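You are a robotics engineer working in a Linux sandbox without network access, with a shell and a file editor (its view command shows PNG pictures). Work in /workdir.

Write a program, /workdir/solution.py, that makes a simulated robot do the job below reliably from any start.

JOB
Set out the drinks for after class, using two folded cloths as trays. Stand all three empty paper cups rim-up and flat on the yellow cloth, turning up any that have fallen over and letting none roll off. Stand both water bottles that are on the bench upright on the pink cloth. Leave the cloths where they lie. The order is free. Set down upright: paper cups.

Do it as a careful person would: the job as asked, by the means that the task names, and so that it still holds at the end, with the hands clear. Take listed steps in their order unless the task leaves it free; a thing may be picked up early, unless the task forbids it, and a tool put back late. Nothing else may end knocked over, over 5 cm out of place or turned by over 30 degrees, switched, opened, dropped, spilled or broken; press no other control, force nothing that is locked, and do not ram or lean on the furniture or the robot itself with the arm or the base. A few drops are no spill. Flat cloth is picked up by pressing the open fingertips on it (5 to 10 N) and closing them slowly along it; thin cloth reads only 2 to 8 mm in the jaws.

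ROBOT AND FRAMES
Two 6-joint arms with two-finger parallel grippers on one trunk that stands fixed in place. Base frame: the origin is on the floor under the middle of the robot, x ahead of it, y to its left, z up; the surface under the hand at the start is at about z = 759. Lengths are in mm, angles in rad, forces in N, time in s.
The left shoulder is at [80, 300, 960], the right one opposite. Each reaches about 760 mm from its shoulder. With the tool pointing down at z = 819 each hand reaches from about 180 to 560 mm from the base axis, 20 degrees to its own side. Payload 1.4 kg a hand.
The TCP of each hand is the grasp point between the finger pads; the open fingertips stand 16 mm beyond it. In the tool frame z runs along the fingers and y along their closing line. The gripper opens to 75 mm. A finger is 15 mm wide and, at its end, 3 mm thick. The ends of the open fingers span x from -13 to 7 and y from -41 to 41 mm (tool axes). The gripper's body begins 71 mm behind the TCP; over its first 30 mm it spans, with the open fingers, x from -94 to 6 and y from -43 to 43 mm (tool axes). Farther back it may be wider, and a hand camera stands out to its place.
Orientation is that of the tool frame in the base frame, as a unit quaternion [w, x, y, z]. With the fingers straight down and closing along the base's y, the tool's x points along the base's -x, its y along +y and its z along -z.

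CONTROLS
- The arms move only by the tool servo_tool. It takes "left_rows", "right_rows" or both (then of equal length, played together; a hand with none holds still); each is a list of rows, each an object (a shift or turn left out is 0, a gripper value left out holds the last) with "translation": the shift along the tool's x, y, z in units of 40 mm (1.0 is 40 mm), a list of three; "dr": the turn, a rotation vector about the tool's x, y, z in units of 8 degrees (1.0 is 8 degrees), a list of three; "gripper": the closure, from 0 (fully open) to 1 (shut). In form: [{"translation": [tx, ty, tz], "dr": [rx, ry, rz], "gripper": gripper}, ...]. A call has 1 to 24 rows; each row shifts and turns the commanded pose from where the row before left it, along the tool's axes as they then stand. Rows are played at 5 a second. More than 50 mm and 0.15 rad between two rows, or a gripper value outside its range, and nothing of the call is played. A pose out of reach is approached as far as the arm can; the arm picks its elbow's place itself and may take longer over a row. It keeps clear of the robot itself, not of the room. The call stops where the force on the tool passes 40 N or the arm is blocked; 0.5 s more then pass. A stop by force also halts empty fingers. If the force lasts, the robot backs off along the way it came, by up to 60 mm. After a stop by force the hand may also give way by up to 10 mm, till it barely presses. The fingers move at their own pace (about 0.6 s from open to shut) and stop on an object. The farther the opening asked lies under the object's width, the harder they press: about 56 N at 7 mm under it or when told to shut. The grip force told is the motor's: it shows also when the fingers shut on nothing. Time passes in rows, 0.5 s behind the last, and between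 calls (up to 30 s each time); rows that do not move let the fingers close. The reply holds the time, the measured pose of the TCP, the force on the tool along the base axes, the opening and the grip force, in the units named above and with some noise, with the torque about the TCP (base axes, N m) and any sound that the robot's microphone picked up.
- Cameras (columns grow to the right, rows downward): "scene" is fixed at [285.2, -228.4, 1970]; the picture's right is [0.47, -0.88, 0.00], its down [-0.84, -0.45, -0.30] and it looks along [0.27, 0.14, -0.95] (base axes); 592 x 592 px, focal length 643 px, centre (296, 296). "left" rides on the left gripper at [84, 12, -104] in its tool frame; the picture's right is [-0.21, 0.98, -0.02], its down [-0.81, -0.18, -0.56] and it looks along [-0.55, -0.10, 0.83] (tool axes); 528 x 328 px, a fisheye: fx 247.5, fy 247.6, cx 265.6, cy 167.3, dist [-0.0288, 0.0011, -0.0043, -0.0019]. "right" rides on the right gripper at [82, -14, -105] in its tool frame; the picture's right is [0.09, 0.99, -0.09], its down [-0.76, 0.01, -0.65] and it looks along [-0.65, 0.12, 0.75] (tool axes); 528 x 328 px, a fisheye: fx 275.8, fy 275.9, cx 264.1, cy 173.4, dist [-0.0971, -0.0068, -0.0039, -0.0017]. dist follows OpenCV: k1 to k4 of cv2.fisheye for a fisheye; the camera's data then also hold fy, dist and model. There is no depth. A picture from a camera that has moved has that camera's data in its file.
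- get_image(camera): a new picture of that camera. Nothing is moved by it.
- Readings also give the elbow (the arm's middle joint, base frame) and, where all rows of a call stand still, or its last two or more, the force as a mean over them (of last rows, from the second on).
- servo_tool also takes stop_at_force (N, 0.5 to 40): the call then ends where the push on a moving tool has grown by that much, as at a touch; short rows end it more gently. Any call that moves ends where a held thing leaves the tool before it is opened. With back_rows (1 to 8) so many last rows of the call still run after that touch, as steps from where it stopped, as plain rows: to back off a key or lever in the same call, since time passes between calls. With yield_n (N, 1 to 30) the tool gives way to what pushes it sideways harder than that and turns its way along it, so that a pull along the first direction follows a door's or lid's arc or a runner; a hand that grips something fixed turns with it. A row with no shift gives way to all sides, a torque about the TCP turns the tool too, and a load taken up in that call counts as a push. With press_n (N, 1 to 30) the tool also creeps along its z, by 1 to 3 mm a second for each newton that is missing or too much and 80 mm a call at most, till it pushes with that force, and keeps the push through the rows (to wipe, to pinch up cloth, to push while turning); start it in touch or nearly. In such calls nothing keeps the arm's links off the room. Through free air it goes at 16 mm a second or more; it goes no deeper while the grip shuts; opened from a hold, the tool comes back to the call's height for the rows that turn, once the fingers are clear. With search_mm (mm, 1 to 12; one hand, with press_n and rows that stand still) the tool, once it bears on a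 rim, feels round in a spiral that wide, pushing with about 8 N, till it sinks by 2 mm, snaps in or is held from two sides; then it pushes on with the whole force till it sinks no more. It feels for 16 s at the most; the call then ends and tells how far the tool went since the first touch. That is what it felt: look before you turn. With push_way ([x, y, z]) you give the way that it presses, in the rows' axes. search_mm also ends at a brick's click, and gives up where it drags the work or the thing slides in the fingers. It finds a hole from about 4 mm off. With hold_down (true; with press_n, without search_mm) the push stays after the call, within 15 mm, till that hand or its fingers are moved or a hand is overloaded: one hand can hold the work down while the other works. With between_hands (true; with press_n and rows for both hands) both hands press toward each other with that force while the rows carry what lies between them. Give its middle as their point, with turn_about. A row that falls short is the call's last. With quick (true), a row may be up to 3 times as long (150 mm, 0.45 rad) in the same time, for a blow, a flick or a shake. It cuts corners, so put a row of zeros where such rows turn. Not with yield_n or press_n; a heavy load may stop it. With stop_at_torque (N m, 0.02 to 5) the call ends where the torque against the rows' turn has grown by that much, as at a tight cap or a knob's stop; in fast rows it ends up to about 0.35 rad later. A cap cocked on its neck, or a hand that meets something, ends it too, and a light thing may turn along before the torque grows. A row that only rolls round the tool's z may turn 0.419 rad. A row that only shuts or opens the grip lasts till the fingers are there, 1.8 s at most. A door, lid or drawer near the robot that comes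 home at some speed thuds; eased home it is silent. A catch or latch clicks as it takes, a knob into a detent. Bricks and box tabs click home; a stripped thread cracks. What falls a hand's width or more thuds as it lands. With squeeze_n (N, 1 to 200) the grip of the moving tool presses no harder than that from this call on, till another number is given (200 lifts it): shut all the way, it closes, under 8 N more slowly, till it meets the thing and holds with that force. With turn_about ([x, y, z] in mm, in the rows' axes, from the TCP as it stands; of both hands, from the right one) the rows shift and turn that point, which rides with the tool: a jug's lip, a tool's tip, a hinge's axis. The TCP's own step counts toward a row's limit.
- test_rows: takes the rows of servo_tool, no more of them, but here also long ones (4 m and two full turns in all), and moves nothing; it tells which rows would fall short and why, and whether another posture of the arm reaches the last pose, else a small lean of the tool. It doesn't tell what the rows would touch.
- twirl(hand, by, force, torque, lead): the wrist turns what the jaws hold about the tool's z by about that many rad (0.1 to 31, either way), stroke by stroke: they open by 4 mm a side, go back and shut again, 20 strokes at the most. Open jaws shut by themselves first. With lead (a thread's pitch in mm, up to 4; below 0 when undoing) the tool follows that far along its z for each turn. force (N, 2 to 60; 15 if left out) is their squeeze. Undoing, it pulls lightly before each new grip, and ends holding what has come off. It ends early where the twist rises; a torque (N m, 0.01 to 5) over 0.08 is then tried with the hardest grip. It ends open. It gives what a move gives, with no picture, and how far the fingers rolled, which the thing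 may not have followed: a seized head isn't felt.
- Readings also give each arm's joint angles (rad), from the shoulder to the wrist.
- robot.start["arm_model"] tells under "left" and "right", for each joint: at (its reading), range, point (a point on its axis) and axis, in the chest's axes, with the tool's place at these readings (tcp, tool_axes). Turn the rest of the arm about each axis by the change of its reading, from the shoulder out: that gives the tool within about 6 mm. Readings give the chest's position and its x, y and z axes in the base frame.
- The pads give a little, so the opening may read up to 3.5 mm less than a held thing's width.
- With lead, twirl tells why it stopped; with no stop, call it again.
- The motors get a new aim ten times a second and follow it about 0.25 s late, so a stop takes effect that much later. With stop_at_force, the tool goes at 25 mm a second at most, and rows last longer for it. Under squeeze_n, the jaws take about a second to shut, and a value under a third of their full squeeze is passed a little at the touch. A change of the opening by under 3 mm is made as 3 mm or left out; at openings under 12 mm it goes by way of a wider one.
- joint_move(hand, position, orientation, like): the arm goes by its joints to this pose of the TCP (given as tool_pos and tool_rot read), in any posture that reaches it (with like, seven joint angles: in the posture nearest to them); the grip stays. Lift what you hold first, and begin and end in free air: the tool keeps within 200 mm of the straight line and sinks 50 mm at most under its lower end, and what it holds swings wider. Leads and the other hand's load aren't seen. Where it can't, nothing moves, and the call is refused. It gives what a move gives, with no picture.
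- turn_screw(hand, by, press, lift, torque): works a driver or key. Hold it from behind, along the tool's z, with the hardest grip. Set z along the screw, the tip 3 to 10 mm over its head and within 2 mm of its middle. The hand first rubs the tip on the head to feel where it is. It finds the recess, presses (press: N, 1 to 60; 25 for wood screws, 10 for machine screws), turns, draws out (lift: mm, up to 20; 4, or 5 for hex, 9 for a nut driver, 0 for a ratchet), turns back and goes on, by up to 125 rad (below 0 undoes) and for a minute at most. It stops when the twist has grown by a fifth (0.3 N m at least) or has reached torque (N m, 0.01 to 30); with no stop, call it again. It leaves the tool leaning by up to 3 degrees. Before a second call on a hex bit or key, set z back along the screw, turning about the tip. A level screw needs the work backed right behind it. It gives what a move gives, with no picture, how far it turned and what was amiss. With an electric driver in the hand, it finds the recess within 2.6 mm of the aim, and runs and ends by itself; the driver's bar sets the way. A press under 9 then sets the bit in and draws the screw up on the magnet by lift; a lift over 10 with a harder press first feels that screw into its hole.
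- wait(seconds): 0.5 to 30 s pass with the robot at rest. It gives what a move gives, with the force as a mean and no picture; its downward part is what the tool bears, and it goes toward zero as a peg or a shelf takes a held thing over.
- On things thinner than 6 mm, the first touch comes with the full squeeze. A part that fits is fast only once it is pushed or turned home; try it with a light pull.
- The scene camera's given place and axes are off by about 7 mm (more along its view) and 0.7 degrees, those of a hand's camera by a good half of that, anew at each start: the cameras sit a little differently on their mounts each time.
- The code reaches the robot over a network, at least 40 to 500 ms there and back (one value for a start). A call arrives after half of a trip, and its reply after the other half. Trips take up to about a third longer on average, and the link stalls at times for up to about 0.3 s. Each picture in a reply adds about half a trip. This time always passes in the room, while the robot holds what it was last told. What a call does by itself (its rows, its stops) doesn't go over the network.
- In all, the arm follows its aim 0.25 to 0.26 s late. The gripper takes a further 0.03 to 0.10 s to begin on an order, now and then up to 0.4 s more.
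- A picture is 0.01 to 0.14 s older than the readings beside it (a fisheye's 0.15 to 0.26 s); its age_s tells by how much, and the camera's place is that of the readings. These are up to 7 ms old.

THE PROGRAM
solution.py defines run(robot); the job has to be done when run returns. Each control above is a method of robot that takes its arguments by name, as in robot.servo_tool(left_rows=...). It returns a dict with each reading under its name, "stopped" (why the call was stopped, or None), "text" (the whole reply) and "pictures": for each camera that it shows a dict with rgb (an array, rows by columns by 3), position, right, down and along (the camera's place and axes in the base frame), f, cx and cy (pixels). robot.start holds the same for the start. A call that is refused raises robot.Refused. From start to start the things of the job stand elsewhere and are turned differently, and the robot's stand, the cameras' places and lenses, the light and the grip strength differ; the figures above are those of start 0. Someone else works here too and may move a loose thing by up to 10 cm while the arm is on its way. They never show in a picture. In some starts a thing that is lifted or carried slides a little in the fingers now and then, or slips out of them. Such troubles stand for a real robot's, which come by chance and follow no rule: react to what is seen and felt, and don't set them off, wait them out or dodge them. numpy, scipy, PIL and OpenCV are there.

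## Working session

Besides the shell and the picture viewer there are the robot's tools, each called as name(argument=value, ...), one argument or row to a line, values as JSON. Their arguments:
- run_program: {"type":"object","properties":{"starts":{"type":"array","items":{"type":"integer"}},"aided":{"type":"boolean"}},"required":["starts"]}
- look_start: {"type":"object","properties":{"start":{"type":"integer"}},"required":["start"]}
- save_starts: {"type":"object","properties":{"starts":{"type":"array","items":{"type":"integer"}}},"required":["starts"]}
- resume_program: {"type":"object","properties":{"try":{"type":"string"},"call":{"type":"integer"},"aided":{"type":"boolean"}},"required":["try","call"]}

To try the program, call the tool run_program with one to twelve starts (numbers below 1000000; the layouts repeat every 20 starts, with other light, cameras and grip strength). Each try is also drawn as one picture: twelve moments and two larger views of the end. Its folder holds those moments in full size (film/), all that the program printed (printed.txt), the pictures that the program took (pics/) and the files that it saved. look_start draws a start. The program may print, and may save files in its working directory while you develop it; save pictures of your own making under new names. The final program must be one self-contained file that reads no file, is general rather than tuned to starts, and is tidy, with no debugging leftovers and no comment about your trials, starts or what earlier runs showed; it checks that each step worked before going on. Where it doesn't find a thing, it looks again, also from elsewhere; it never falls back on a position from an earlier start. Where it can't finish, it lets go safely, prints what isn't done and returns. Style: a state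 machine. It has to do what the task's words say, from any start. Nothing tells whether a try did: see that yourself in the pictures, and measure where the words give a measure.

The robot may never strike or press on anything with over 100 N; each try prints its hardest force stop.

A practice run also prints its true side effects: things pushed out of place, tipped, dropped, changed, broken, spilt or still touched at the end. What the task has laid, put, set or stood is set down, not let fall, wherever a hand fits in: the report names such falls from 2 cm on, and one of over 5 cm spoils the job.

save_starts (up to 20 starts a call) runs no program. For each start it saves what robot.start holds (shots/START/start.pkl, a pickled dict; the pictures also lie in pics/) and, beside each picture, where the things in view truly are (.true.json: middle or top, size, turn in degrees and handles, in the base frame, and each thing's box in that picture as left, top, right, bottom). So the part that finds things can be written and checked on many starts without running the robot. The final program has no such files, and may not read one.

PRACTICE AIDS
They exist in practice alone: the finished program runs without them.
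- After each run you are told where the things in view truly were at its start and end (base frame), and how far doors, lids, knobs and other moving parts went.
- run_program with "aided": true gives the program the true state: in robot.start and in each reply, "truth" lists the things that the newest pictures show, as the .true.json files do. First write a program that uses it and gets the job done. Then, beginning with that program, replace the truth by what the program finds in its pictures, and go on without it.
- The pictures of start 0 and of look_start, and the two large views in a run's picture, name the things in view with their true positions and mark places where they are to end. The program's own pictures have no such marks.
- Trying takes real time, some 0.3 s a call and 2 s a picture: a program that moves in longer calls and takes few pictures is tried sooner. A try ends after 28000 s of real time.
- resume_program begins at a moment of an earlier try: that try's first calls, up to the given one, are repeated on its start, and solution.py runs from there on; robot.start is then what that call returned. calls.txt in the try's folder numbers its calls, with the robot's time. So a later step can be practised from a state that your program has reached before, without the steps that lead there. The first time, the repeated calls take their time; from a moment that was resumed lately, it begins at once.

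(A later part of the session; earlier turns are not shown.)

run_program(
  starts=[2,3,4,5,6,7,8,10,11,12,14,15],
  aided=true,
)

```text
start 2: the program ran to its end; ended at 549 s after 319 calls; force stops 0; side effects: none; picture: runs/014_start2/film.png
truly, at the start (base frame, mm): paper cup middle [675.0, 181.0, 793.0], turned 8.0 degrees; folded cleaning cloth middle [438.0, 408.0, 765.0]; paper cup middle [614.0, -279.0, 793.0], turned 48.0 degrees; paper cup middle [602.0, -5.0, 813.0], turned -2.0 degrees; water bottle middle [562.0, 224.0, 862.0], turned 84.0 degrees; folded cleaning cloth middle [444.0, 2.0, 765.0]; water bottle middle [504.0, -176.0, 862.0], turned 46.0 degrees; chalk block middle [479.0, -420.0, 786.0], turned 5.0 degrees; lid middle [504.0, -176.0, 966.0], turned 46.0 degrees; lid middle [562.0, 224.0, 966.0], turned 84.0 degrees; cream box front latch middle [755.0, -149.0, 908.0], turned to 30.0 degrees (shut 0.0, open 100.0); grey lid handle middle [761.0, -483.0, 773.0], slid to -0.0 (shut 0.0, open 12.0); box lid middle [761.0, -483.0, 767.0], turned -40.0 degrees; silver collar handle middle [801.0, 167.0, 779.0], turned to -0.0 degrees (shut 0.0, open 42.0); spring collar middle [799.0, 188.0, 773.0], turned 132.0 degrees; sponge middle [579.0, -696.0, 772.0]
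truly, at the end (base frame, mm): paper cup middle [675.0, 181.0, 793.0], turned 8.0 degrees; folded cleaning cloth middle [438.0, 408.0, 764.0]; paper cup middle [397.0, 380.0, 830.0], turned -177.0 degrees; paper cup middle [442.0, 477.0, 827.0], turned 32.0 degrees; water bottle middle [462.0, 42.0, 874.0], turned 60.0 degrees; folded cleaning cloth middle [445.0, 2.0, 764.0]; water bottle middle [420.0, -44.0, 871.0], turned 104.0 degrees; chalk block middle [479.0, -420.0, 786.0], turned 5.0 degrees; lid middle [418.0, -46.0, 974.0], turned 104.0 degrees; lid middle [462.0, 44.0, 977.0], turned 60.0 degrees
truly, parts that move: cream box front latch turns from 0 (shut) to 100 (open) degrees: 30 at the start, 30 to 30 on the way, 30 at the end; grey lid handle slides from 0 (shut) to 12 (open) mm: -0 at the start, -0 to -0 on the way, -0 at the end; silver collar handle turns from 0 (shut) to 42 (open) degrees: -0 at the start, -0 to -0 on the way, -0 at the end; silver collar handle turns from 0 (shut) to 42 (open) degrees: -0 at the start, -0 to -0 on the way, -0 at the end; silver collar handle turns from 0 (shut) to 42 (open) degrees: -0 at the start, -0 to -0 on the way, -0 at the end; silver collar handle turns from 0 (shut) to 42 (open) degrees: -0 at the start, -0 to -0 on the way, -0 at the end; silver collar handle turns from 0 (shut) to 42 (open) degrees: 0 at the start, 0 to 0 on the way, 0 at the end
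NOT done: 2 of 3 cups stand on the yellow cloth.
Done: 2 of 2 bottles stand on the pink cloth.
transfers 5 surveys 2 stops 0 real 676 cpu 51

start 3: the program ran to its end; ended at 814 s after 533 calls; force stops 0; side effects: none; picture: runs/014_start3/film.png
truly, at the start (base frame, mm): 
truly, at the end (base frame, mm): 
truly, parts that move: silver collar handle turns from 0 (shut) to 42 (open) degrees: -0 at the start, -0 to -0 on the way, -0 at the end; silver collar handle turns from 0 (shut) to 42 (open) degrees: -0 at the start, -0 to -0 on the way, -0 at the end; silver collar handle turns from 0 (shut) to 42 (open) degrees: -0 at the start, -0 to -0 on the way, -0 at the end; silver collar handle turns from 0 (shut) to 42 (open) degrees: 0 at the start, 0 to 0 on the way, 0 at the end; cream box front latch turns from 0 (shut) to 100 (open) degrees: 30 at the start, 30 to 30 on the way, 30 at the end; silver collar handle turns from 0 (shut) to 42 (open) degrees: -0 at the start, -0 to -0 on the way, -0 at the end
Done: 3 of 3 cups stand on the yellow cloth.
Done: 2 of 2 bottles stand on the pink cloth.
transfers 8 surveys 4 stops 0 real 952 cpu 73

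start 4: the program ran to its end; ended at 627 s after 401 calls; force stops 0; side effects: none; picture: runs/014_start4/film.png
truly, at the start (base frame, mm): paper cup middle [532.0, 184.0, 808.0], turned -98.0 degrees; folded cleaning cloth middle [405.0, -23.0, 777.0]; paper cup middle [741.0, -182.0, 807.0], turned -137.0 degrees; paper cup middle [658.0, -15.0, 821.0], turned 168.0 degrees; water bottle middle [633.0, 156.0, 874.0], turned 84.0 degrees; folded cleaning cloth middle [472.0, 404.0, 777.0]; water bottle middle [660.0, -120.0, 874.0], turned -3.0 degrees; chalk block middle [616.0, -280.0, 788.0], turned 44.0 degrees; lid middle [633.0, 156.0, 978.0], turned 84.0 degrees; lid middle [660.0, -120.0, 978.0], turned -3.0 degrees; silver collar handle middle [789.0, 260.0, 790.0], turned to -0.0 degrees (shut 0.0, open 42.0); spring collar middle [784.0, 281.0, 785.0], turned 139.0 degrees; sponge middle [653.0, -646.0, 784.0]
truly, at the end (base frame, mm): paper cup middle [435.0, 39.0, 836.0], turned -27.0 degrees; folded cleaning cloth middle [406.0, -23.0, 776.0]; paper cup middle [335.0, -4.0, 839.0], turned -150.0 degrees; paper cup middle [425.0, -70.0, 836.0], turned -175.0 degrees; water bottle middle [437.0, 384.0, 887.0], turned 109.0 degrees; folded cleaning cloth middle [472.0, 404.0, 776.0]; water bottle middle [519.0, 422.0, 883.0], turned 87.0 degrees; lid middle [436.0, 383.0, 990.0], turned 109.0 degrees; lid middle [518.0, 424.0, 986.0], turned 87.0 degrees; chalk block middle [616.0, -280.0, 788.0], turned 44.0 degrees
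truly, parts that move: silver collar handle turns from 0 (shut) to 42 (open) degrees: -0 at the start, -0 to -0 on the way, -0 at the end; silver collar handle turns from 0 (shut) to 42 (open) degrees: -0 at the start, -0 to -0 on the way, -0 at the end; silver collar handle turns from 0 (shut) to 42 (open) degrees: -0 at the start, -0 to -0 on the way, -0 at the end; silver collar handle turns from 0 (shut) to 42 (open) degrees: 0 at the start, 0 to 0 on the way, 0 at the end; silver collar handle turns from 0 (shut) to 42 (open) degrees: -0 at the start, -0 to -0 on the way, -0 at the end; cream box front latch turns from 0 (shut) to 100 (open) degrees: 30 at the start, 30 to 30 on the way, 30 at the end; grey lid handle slides from 0 (shut) to 12 (open) mm: -0 at the start, -0 to -0 on the way, -0 at the end; silver collar handle turns from 0 (shut) to 42 (open) degrees: -0 at the start, -0 to -0 on the way, -0 at the end
Done: 3 of 3 cups stand on the yellow cloth.
Done: 2 of 2 bottles stand on the pink cloth.
transfers 7 surveys 2 stops 0 real 771 cpu 64

start 5: the program ran to its end; ended at 814 s after 522 calls; force stops 3, the hardest at 50 N; side effects: none; picture: runs/014_start5/film.png
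truly, at the start (base frame, mm): paper cup middle [696.0, -5.0, 790.0], turned -9.0 degrees; folded cleaning cloth middle [335.0, -134.0, 763.0]; paper cup middle [454.0, -131.0, 806.0], turned -129.0 degrees; paper cup middle [639.0, -152.0, 806.0], turned -147.0 degrees; water bottle middle [588.0, 17.0, 860.0], turned -73.0 degrees; folded cleaning cloth middle [407.0, 342.0, 763.0]; water bottle middle [501.0, -204.0, 860.0], turned -126.0 degrees; lid middle [501.0, -204.0, 963.0], turned -126.0 degrees; chalk block middle [548.0, -444.0, 796.0], turned -9.0 degrees; lid middle [588.0, 17.0, 963.0], turned -73.0 degrees; cream box front latch middle [803.0, -257.0, 905.0], turned to 30.0 degrees (shut 0.0, open 100.0); sponge middle [537.0, -685.0, 769.0]; silver collar handle middle [781.0, 144.0, 776.0], turned to -0.0 degrees (shut 0.0, open 42.0); spring collar middle [778.0, 165.0, 770.0], turned 137.0 degrees
truly, at the end (base frame, mm): paper cup middle [277.0, -173.0, 819.0], turned -144.0 degrees; folded cleaning cloth middle [336.0, -133.0, 761.0]; paper cup middle [308.0, -73.0, 821.0], turned -101.0 degrees; paper cup middle [381.0, -148.0, 820.0], turned -137.0 degrees; water bottle middle [363.0, 323.0, 871.0], turned -38.0 degrees; folded cleaning cloth middle [408.0, 342.0, 761.0]; water bottle middle [454.0, 358.0, 868.0], turned -18.0 degrees; lid middle [361.0, 321.0, 974.0], turned -38.0 degrees; lid middle [460.0, 360.0, 971.0], turned -18.0 degrees; chalk block middle [548.0, -444.0, 796.0], turned -9.0 degrees
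truly, parts that move: cream box front latch turns from 0 (shut) to 100 (open) degrees: 30 at the start, 30 to 30 on the way, 30 at the end; silver collar handle turns from 0 (shut) to 42 (open) degrees: -0 at the start, -0 to -0 on the way, -0 at the end; silver collar handle turns from 0 (shut) to 42 (open) degrees: -0 at the start, -0 to -0 on the way, -0 at the end; silver collar handle turns from 0 (shut) to 42 (open) degrees: -0 at the start, -0 to -0 on the way, -0 at the end; silver collar handle turns from 0 (shut) to 42 (open) degrees: -0 at the start, -0 to -0 on the way, -0 at the end; silver collar handle turns from 0 (shut) to 42 (open) degrees: 0 at the start, 0 to 0 on the way, 0 at the end; grey lid handle slides from 0 (shut) to 12 (open) mm: -0 at the start, -0 to -0 on the way, -0 at the end; silver collar handle turns from 0 (shut) to 42 (open) degrees: -0 at the start, -0 to -0 on the way, -0 at the end
A move was stopped: stopped in row 2 (left hand): the force on the tool passed its limit at 50 N (the readings are from after the stop); the commanded pose is now the measured one
A move was stopped: stopped in row 2 (left hand): the force on the tool passed its limit at 48 N (the readings are from after the stop); the commanded pose is now the measured one
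A move was stopped: stopped in row 2 (left hand): the force on the tool passed its limit at 42 N (the readings are from after the stop); the commanded pose is now the measured one
Done: 3 of 3 cups stand on the yellow cloth.
Done: 2 of 2 bottles stand on the pink cloth.
transfers 8 surveys 3 stops 3 real 959 cpu 84

start 6: the program ran to its end; ended at 458 s after 324 calls; force stops 0; side effects: none; picture: runs/014_start6/film.png
truly, at the start (base frame, mm): 
truly, at the end (base frame, mm): 
truly, parts that move: cream box front latch turns from 0 (shut) to 100 (open) degrees: 30 at the start, 30 to 30 on the way, 30 at the end; silver collar handle turns from 0 (shut) to 42 (open) degrees: -0 at the start, -0 to -0 on the way, -0 at the end; silver collar handle turns from 0 (shut) to 42 (open) degrees: -0 at the start, -0 to -0 on the way, -0 at the end; silver collar handle turns from 0 (shut) to 42 (open) degrees: -0 at the start, -0 to -0 on the way, -0 at the end; silver collar handle turns from 0 (shut) to 42 (open) degrees: 0 at the start, 0 to 0 on the way, 0 at the end
Done: 3 of 3 cups stand on the yellow cloth.
Done: 2 of 2 bottles stand on the pink cloth.
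transfers 5 surveys 2 stops 0 real 561 cpu 50

start 7: the program ran to its end; ended at 490 s after 356 calls; force stops 0; side effects: none; picture: runs/014_start7/film.png
truly, at the start (base frame, mm): paper cup middle [677.0, -124.0, 798.0], turned 23.0 degrees; folded cleaning cloth middle [444.0, -172.0, 769.0]; paper cup middle [741.0, -241.0, 812.0], turned 17.0 degrees; paper cup middle [613.0, -166.0, 812.0], turned 87.0 degrees; water bottle middle [622.0, 9.0, 866.0], turned 178.0 degrees; folded cleaning cloth middle [434.0, 355.0, 769.0]; water bottle middle [712.0, -314.0, 866.0], turned 94.0 degrees; chalk block middle [585.0, -382.0, 779.0], turned -29.0 degrees; lid middle [712.0, -314.0, 969.0], turned 94.0 degrees; cream box front latch middle [773.0, -337.0, 912.0], turned to 30.0 degrees (shut 0.0, open 100.0); lid middle [622.0, 9.0, 969.0], turned 178.0 degrees
truly, at the end (base frame, mm): paper cup middle [411.0, -138.0, 828.0], turned 24.0 degrees; folded cleaning cloth middle [445.0, -171.0, 768.0]; paper cup middle [517.0, -146.0, 826.0], turned 9.0 degrees; paper cup middle [458.0, -236.0, 826.0], turned 101.0 degrees; water bottle middle [461.0, 397.0, 878.0], turned -137.0 degrees; folded cleaning cloth middle [434.0, 355.0, 768.0]; water bottle middle [393.0, 387.0, 874.0], turned -139.0 degrees; lid middle [397.0, 386.0, 977.0], turned -139.0 degrees; lid middle [456.0, 397.0, 981.0], turned -137.0 degrees; chalk block middle [585.0, -382.0, 779.0], turned -29.0 degrees
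truly, parts that move: cream box front latch turns from 0 (shut) to 100 (open) degrees: 30 at the start, 30 to 30 on the way, 30 at the end; silver collar handle turns from 0 (shut) to 42 (open) degrees: -0 at the start, -0 to -0 on the way, -0 at the end; silver collar handle turns from 0 (shut) to 42 (open) degrees: -0 at the start, -0 to -0 on the way, -0 at the end; silver collar handle turns from 0 (shut) to 42 (open) degrees: -0 at the start, -0 to -0 on the way, -0 at the end; silver collar handle turns from 0 (shut) to 42 (open) degrees: -0 at the start, -0 to -0 on the way, -0 at the end; grey lid handle slides from 0 (shut) to 12 (open) mm: -0 at the start, -0 to -0 on the way, -0 at the end; silver collar handle turns from 0 (shut) to 42 (open) degrees: -0 at the start, -0 to -0 on the way, -0 at the end
Done: 3 of 3 cups stand on the yellow cloth.
Done: 2 of 2 bottles stand on the pink cloth.
transfers 6 surveys 2 stops 0 real 670 cpu 50

start 8: the program ran to its end; ended at 539 s after 322 calls; force stops 0; side effects: none; picture: runs/014_start8/film.png
truly, at the start (base frame, mm): paper cup middle [625.0, 137.0, 794.0], turned -115.0 degrees; folded cleaning cloth middle [396.0, -7.0, 768.0]; paper cup middle [776.0, -117.0, 794.0], turned -30.0 degrees; paper cup middle [742.0, -32.0, 818.0], turned 66.0 degrees; water bottle middle [726.0, 112.0, 865.0], turned -4.0 degrees; folded cleaning cloth middle [527.0, 341.0, 768.0]; water bottle middle [729.0, -231.0, 865.0], turned 100.0 degrees; chalk block middle [610.0, -365.0, 801.0], turned -10.0 degrees; lid middle [729.0, -231.0, 968.0], turned 100.0 degrees; lid middle [726.0, 112.0, 968.0], turned -4.0 degrees
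truly, at the end (base frame, mm): paper cup middle [442.0, 2.0, 834.0], turned 27.0 degrees; folded cleaning cloth middle [397.0, -7.0, 767.0]; paper cup middle [783.0, -122.0, 794.0], turned -29.0 degrees; paper cup middle [369.0, -67.0, 832.0], turned 110.0 degrees; water bottle middle [571.0, 347.0, 877.0], turned 24.0 degrees; folded cleaning cloth middle [527.0, 341.0, 767.0]; water bottle middle [476.0, 338.0, 873.0], turned -153.0 degrees; lid middle [472.0, 339.0, 976.0], turned -153.0 degrees; lid middle [571.0, 348.0, 981.0], turned 24.0 degrees; chalk block middle [610.0, -365.0, 801.0], turned -10.0 degrees
truly, parts that move: silver collar handle turns from 0 (shut) to 42 (open) degrees: -0 at the start, -0 to -0 on the way, -0 at the end; silver collar handle turns from 0 (shut) to 42 (open) degrees: -0 at the start, -0 to -0 on the way, -0 at the end; silver collar handle turns from 0 (shut) to 42 (open) degrees: -0 at the start, -0 to -0 on the way, -0 at the end; cream box front latch turns from 0 (shut) to 100 (open) degrees: 30 at the start, 30 to 30 on the way, 30 at the end; silver collar handle turns from 0 (shut) to 42 (open) degrees: -0 at the start, -0 to -0 on the way, -0 at the end; silver collar handle turns from 0 (shut) to 42 (open) degrees: 0 at the start, 0 to 0 on the way, 0 at the end; grey lid handle slides from 0 (shut) to 12 (open) mm: -0 at the start, -0 to -0 on the way, -0 at the end
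NOT done: 2 of 3 cups stand on the yellow cloth.
Done: 2 of 2 bottles stand on the pink cloth.
transfers 5 surveys 2 stops 0 real 716 cpu 57

start 10: the program ran to its end; ended at 598 s after 409 calls; force stops 0; side effects: none; picture: runs/014_start10/film.png
truly, at the start (base frame, mm): paper cup middle [711.0, 223.0, 808.0], turned 8.0 degrees; folded cleaning cloth middle [448.0, -15.0, 779.0]; paper cup middle [625.0, -138.0, 807.0], turned -120.0 degrees; paper cup middle [678.0, 28.0, 823.0], turned -55.0 degrees; water bottle middle [721.0, 134.0, 876.0], turned -76.0 degrees; folded cleaning cloth middle [418.0, 233.0, 779.0]; water bottle middle [698.0, -188.0, 876.0], turned -95.0 degrees; chalk block middle [685.0, -342.0, 790.0], turned 14.0 degrees; lid middle [698.0, -188.0, 980.0], turned -95.0 degrees; lid middle [721.0, 134.0, 980.0], turned -76.0 degrees; cream box front latch middle [820.0, -175.0, 922.0], turned to 30.0 degrees (shut 0.0, open 100.0)
truly, at the end (base frame, mm): paper cup middle [379.0, 1.0, 837.0], turned 168.0 degrees; folded cleaning cloth middle [448.0, -15.0, 778.0]; paper cup middle [471.0, -56.0, 839.0], turned -146.0 degrees; paper cup middle [476.0, 47.0, 838.0], turned -78.0 degrees; water bottle middle [446.0, 270.0, 888.0], turned -82.0 degrees; folded cleaning cloth middle [418.0, 232.0, 778.0]; water bottle middle [388.0, 192.0, 884.0], turned -49.0 degrees; lid middle [445.0, 271.0, 992.0], turned -82.0 degrees; lid middle [384.0, 192.0, 988.0], turned -49.0 degrees
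truly, parts that move: cream box front latch turns from 0 (shut) to 100 (open) degrees: 30 at the start, 30 to 30 on the way, 30 at the end; silver collar handle turns from 0 (shut) to 42 (open) degrees: -0 at the start, -0 to -0 on the way, -0 at the end; silver collar handle turns from 0 (shut) to 42 (open) degrees: -0 at the start, -0 to -0 on the way, -0 at the end; silver collar handle turns from 0 (shut) to 42 (open) degrees: -0 at the start, -0 to -0 on the way, -0 at the end; silver collar handle turns from 0 (shut) to 42 (open) degrees: -0 at the start, -0 to -0 on the way, -0 at the end; silver collar handle turns from 0 (shut) to 42 (open) degrees: 0 at the start, 0 to 0 on the way, 0 at the end; grey lid handle slides from 0 (shut) to 12 (open) mm: -0 at the start, -0 to -0 on the way, -0 at the end
Done: 3 of 3 cups stand on the yellow cloth.
Done: 2 of 2 bottles stand on the pink cloth.
transfers 7 surveys 2 stops 0 real 758 cpu 48

start 11: the program ran to its end; ended at 582 s after 354 calls; force stops 0; side effects: cup is still touched; picture: runs/014_start11/film.png
truly, at the start (base frame, mm): paper cup middle [620.0, 285.0, 789.0], turned -16.0 degrees; folded cleaning cloth middle [463.0, 407.0, 760.0]; paper cup middle [438.0, -82.0, 789.0], turned -82.0 degrees; paper cup middle [626.0, 36.0, 806.0], turned 87.0 degrees; water bottle middle [670.0, 133.0, 857.0], turned -73.0 degrees; folded cleaning cloth middle [439.0, 78.0, 760.0]; water bottle middle [527.0, -71.0, 857.0], turned -65.0 degrees; lid middle [527.0, -71.0, 961.0], turned -65.0 degrees; chalk block middle [673.0, -239.0, 771.0], turned -19.0 degrees; lid middle [670.0, 133.0, 961.0], turned -73.0 degrees; silver collar handle middle [829.0, 305.0, 773.0],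 turned to -0.0 degrees (shut 0.0, open 42.0); spring collar middle [822.0, 325.0, 768.0], turned 145.0 degrees; sponge middle [766.0, -535.0, 767.0]
truly, at the end (base frame, mm): paper cup middle [529.0, 381.0, 823.0], turned -93.0 degrees; folded cleaning cloth middle [463.0, 407.0, 760.0]; paper cup middle [647.0, -113.0, 835.0], turned 160.0 degrees; paper cup middle [424.0, 384.0, 820.0], turned 142.0 degrees; water bottle middle [670.0, 133.0, 857.0], turned -73.0 degrees; folded cleaning cloth middle [439.0, 78.0, 759.0]; water bottle middle [397.0, 48.0, 865.0], turned 5.0 degrees; cream box front latch middle [866.0, -82.0, 903.0], turned to 30.0 degrees (shut 0.0, open 100.0); chalk block middle [673.0, -239.0, 771.0], turned -19.0 degrees; lid middle [670.0, 133.0, 961.0], turned -73.0 degrees; lid middle [392.0, 44.0, 969.0], turned 5.0 degrees; silver collar handle middle [906.0, 106.0, 763.0], turned to -0.0 degrees (shut 0.0, open 42.0); spring collar middle [884.0, 109.0, 760.0], turned -151.0 degrees; storage box middle [1021.0, -65.0, 830.0], turned -174.0 degrees; silver collar handle middle [879.0, 252.0, 763.0], turned to -0.0 degrees (shut 0.0, open 42.0); spring collar middle [899.0, 260.0, 760.0], turned 57.0 degrees
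truly, parts that move: silver collar handle turns from 0 (shut) to 42 (open) degrees: -0 at the start, -0 to -0 on the way, -0 at the end; silver collar handle turns from 0 (shut) to 42 (open) degrees: -0 at the start, -0 to -0 on the way, -0 at the end; silver collar handle turns from 0 (shut) to 42 (open) degrees: -0 at the start, -0 to -0 on the way, -0 at the end; cream box front latch turns from 0 (shut) to 100 (open) degrees: 30 at the start, 30 to 30 on the way, 30 at the end; silver collar handle turns from 0 (shut) to 42 (open) degrees: -0 at the start, -0 to -0 on the way, -0 at the end; silver collar handle turns from 0 (shut) to 42 (open) degrees: 0 at the start, 0 to 0 on the way, 0 at the end; grey lid handle slides from 0 (shut) to 12 (open) mm: -0 at the start, -0 to -0 on the way, -0 at the end
A move was stopped: no free way
A move was stopped: no free way
A move was stopped: no free way
A move was stopped: no free way
A move was stopped: no free way
A move was stopped: no free way
A move was stopped: no free way
A move was stopped: no free way
A move was stopped: no free way
A move was stopped: no free way
A move was stopped: no free way
A move was stopped: no free way
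A move was stopped: no free way
A move was stopped: no free way
A move was stopped: no free way
NOT done: 2 of 3 cups stand on the yellow cloth.
NOT done: 1 of 2 bottles stand on the pink cloth.
transfers 5 surveys 2 stops 15 real 713 cpu 99

start 12: the program ran to its end; ended at 727 s after 427 calls; force stops 0; side effects: none; picture: runs/014_start12/film.png
truly, at the start (base frame, mm): 
truly, at the end (base frame, mm): 
truly, parts that move: cream box front latch turns from 0 (shut) to 100 (open) degrees: 30 at the start, 30 to 30 on the way, 30 at the end; silver collar handle turns from 0 (shut) to 42 (open) degrees: -0 at the start, -0 to -0 on the way, -0 at the end; silver collar handle turns from 0 (shut) to 42 (open) degrees: -0 at the start, -0 to -0 on the way, -0 at the end; silver collar handle turns from 0 (shut) to 42 (open) degrees: -0 at the start, -0 to -0 on the way, -0 at the end; silver collar handle turns from 0 (shut) to 42 (open) degrees: 0 at the start, 0 to 0 on the way, 0 at the end; silver collar handle turns from 0 (shut) to 42 (open) degrees: -0 at the start, -0 to -0 on the way, -0 at the end
Done: 3 of 3 cups stand on the yellow cloth.
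Done: 2 of 2 bottles stand on the pink cloth.
transfers 8 surveys 2 stops 0 real 907 cpu 67

start 14: the program ran to its end; ended at 653 s after 422 calls; force stops 0; side effects: none; picture: runs/014_start14/film.png
truly, at the start (base frame, mm): paper cup middle [686.0, 258.0, 814.0], turned -100.0 degrees; folded cleaning cloth middle [457.0, 36.0, 764.0]; paper cup middle [650.0, -244.0, 818.0], turned -76.0 degrees; paper cup middle [673.0, -47.0, 814.0], turned 130.0 degrees; water bottle middle [659.0, 183.0, 861.0], turned -84.0 degrees; folded cleaning cloth middle [440.0, 325.0, 764.0]; water bottle middle [678.0, -182.0, 861.0], turned -71.0 degrees; chalk block middle [627.0, -325.0, 785.0], turned 23.0 degrees; lid middle [659.0, 183.0, 965.0], turned -84.0 degrees; lid middle [678.0, -182.0, 965.0], turned -71.0 degrees; cream box front latch middle [840.0, -239.0, 907.0], turned to 30.0 degrees (shut 0.0, open 100.0)
truly, at the end (base frame, mm): paper cup middle [435.0, 80.0, 829.0], turned -152.0 degrees; folded cleaning cloth middle [457.0, 36.0, 763.0]; paper cup middle [440.0, -27.0, 828.0], turned -57.0 degrees; paper cup middle [530.0, 27.0, 830.0], turned 172.0 degrees; water bottle middle [407.0, 287.0, 873.0], turned -73.0 degrees; folded cleaning cloth middle [440.0, 325.0, 763.0]; water bottle middle [462.0, 366.0, 869.0], turned 19.0 degrees; lid middle [462.0, 369.0, 973.0], turned 19.0 degrees; lid middle [406.0, 286.0, 977.0], turned -73.0 degrees; chalk block middle [622.0, -327.0, 785.0], turned 27.0 degrees
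truly, parts that move: cream box front latch turns from 0 (shut) to 100 (open) degrees: 30 at the start, 30 to 30 on the way, 30 at the end; silver collar handle turns from 0 (shut) to 42 (open) degrees: -0 at the start, -0 to -0 on the way, -0 at the end; silver collar handle turns from 0 (shut) to 42 (open) degrees: -0 at the start, -0 to -0 on the way, -0 at the end; silver collar handle turns from 0 (shut) to 42 (open) degrees: -0 at the start, -0 to -0 on the way, -0 at the end; grey lid handle slides from 0 (shut) to 12 (open) mm: -0 at the start, -0 to -0 on the way, -0 at the end; silver collar handle turns from 0 (shut) to 42 (open) degrees: -0 at the start, -0 to -0 on the way, -0 at the end; silver collar handle turns from 0 (shut) to 42 (open) degrees: 0 at the start, 0 to 0 on the way, 0 at the end
Done: 3 of 3 cups stand on the yellow cloth.
Done: 2 of 2 bottles stand on the pink cloth.
transfers 6 surveys 3 stops 0 real 827 cpu 52

start 15: the program ran to its end; ended at 547 s after 385 calls; force stops 0; side effects: none; picture: runs/014_start15/film.png
truly, at the start (base frame, mm): paper cup middle [480.0, 152.0, 795.0], turned 43.0 degrees; folded cleaning cloth middle [339.0, -18.0, 769.0]; paper cup middle [592.0, -198.0, 795.0], turned 76.0 degrees; paper cup middle [638.0, -66.0, 820.0], turned -69.0 degrees; water bottle middle [596.0, 70.0, 866.0], turned -20.0 degrees; folded cleaning cloth middle [323.0, 412.0, 769.0]; water bottle middle [503.0, -165.0, 866.0], turned 137.0 degrees; chalk block middle [520.0, -293.0, 802.0], turned -52.0 degrees; lid middle [503.0, -165.0, 969.0], turned 137.0 degrees; lid middle [596.0, 70.0, 969.0], turned -20.0 degrees; sponge middle [568.0, -586.0, 776.0]; silver collar handle middle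 [790.0, 244.0, 782.0], turned to -0.0 degrees (shut 0.0, open 42.0); spring collar middle [787.0, 265.0, 777.0], turned 138.0 degrees; grey lid handle middle [777.0, -463.0, 777.0], slid to -0.0 (shut 0.0, open 12.0); box lid middle [777.0, -463.0, 770.0], turned -13.0 degrees
truly, at the end (base frame, mm): paper cup middle [380.0, 33.0, 837.0], turned 84.0 degrees; folded cleaning cloth middle [339.0, -18.0, 768.0]; paper cup middle [331.0, -68.0, 836.0], turned -167.0 degrees; paper cup middle [283.0, 23.0, 835.0], turned 4.0 degrees; water bottle middle [320.0, 364.0, 878.0], turned 15.0 degrees; folded cleaning cloth middle [323.0, 412.0, 768.0]; water bottle middle [312.0, 455.0, 874.0], turned -120.0 degrees; lid middle [320.0, 361.0, 982.0], turned 15.0 degrees; lid middle [310.0, 456.0, 978.0], turned -120.0 degrees; chalk block middle [520.0, -293.0, 802.0], turned -52.0 degrees; sponge middle [568.0, -586.0, 776.0]
truly, parts that move: silver collar handle turns from 0 (shut) to 42 (open) degrees: -0 at the start, -0 to -0 on the way, -0 at the end; grey lid handle slides from 0 (shut) to 12 (open) mm: -0 at the start, -0 to -0 on the way, -0 at the end; silver collar handle turns from 0 (shut) to 42 (open) degrees: -0 at the start, -0 to -0 on the way, -0 at the end; silver collar handle turns from 0 (shut) to 42 (open) degrees: -0 at the start, -0 to -0 on the way, -0 at the end; silver collar handle turns from 0 (shut) to 42 (open) degrees: 0 at the start, 0 to 0 on the way, 0 at the end; cream box front latch turns from 0 (shut) to 100 (open) degrees: 30 at the start, 30 to 30 on the way, 30 at the end; silver collar handle turns from 0 (shut) to 42 (open) degrees: -0 at the start, -0 to -0 on the way, -0 at the end
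Done: 3 of 3 cups stand on the yellow cloth.
Done: 2 of 2 bottles stand on the pink cloth.
transfers 7 surveys 2 stops 0 real 723 cpu 59
```

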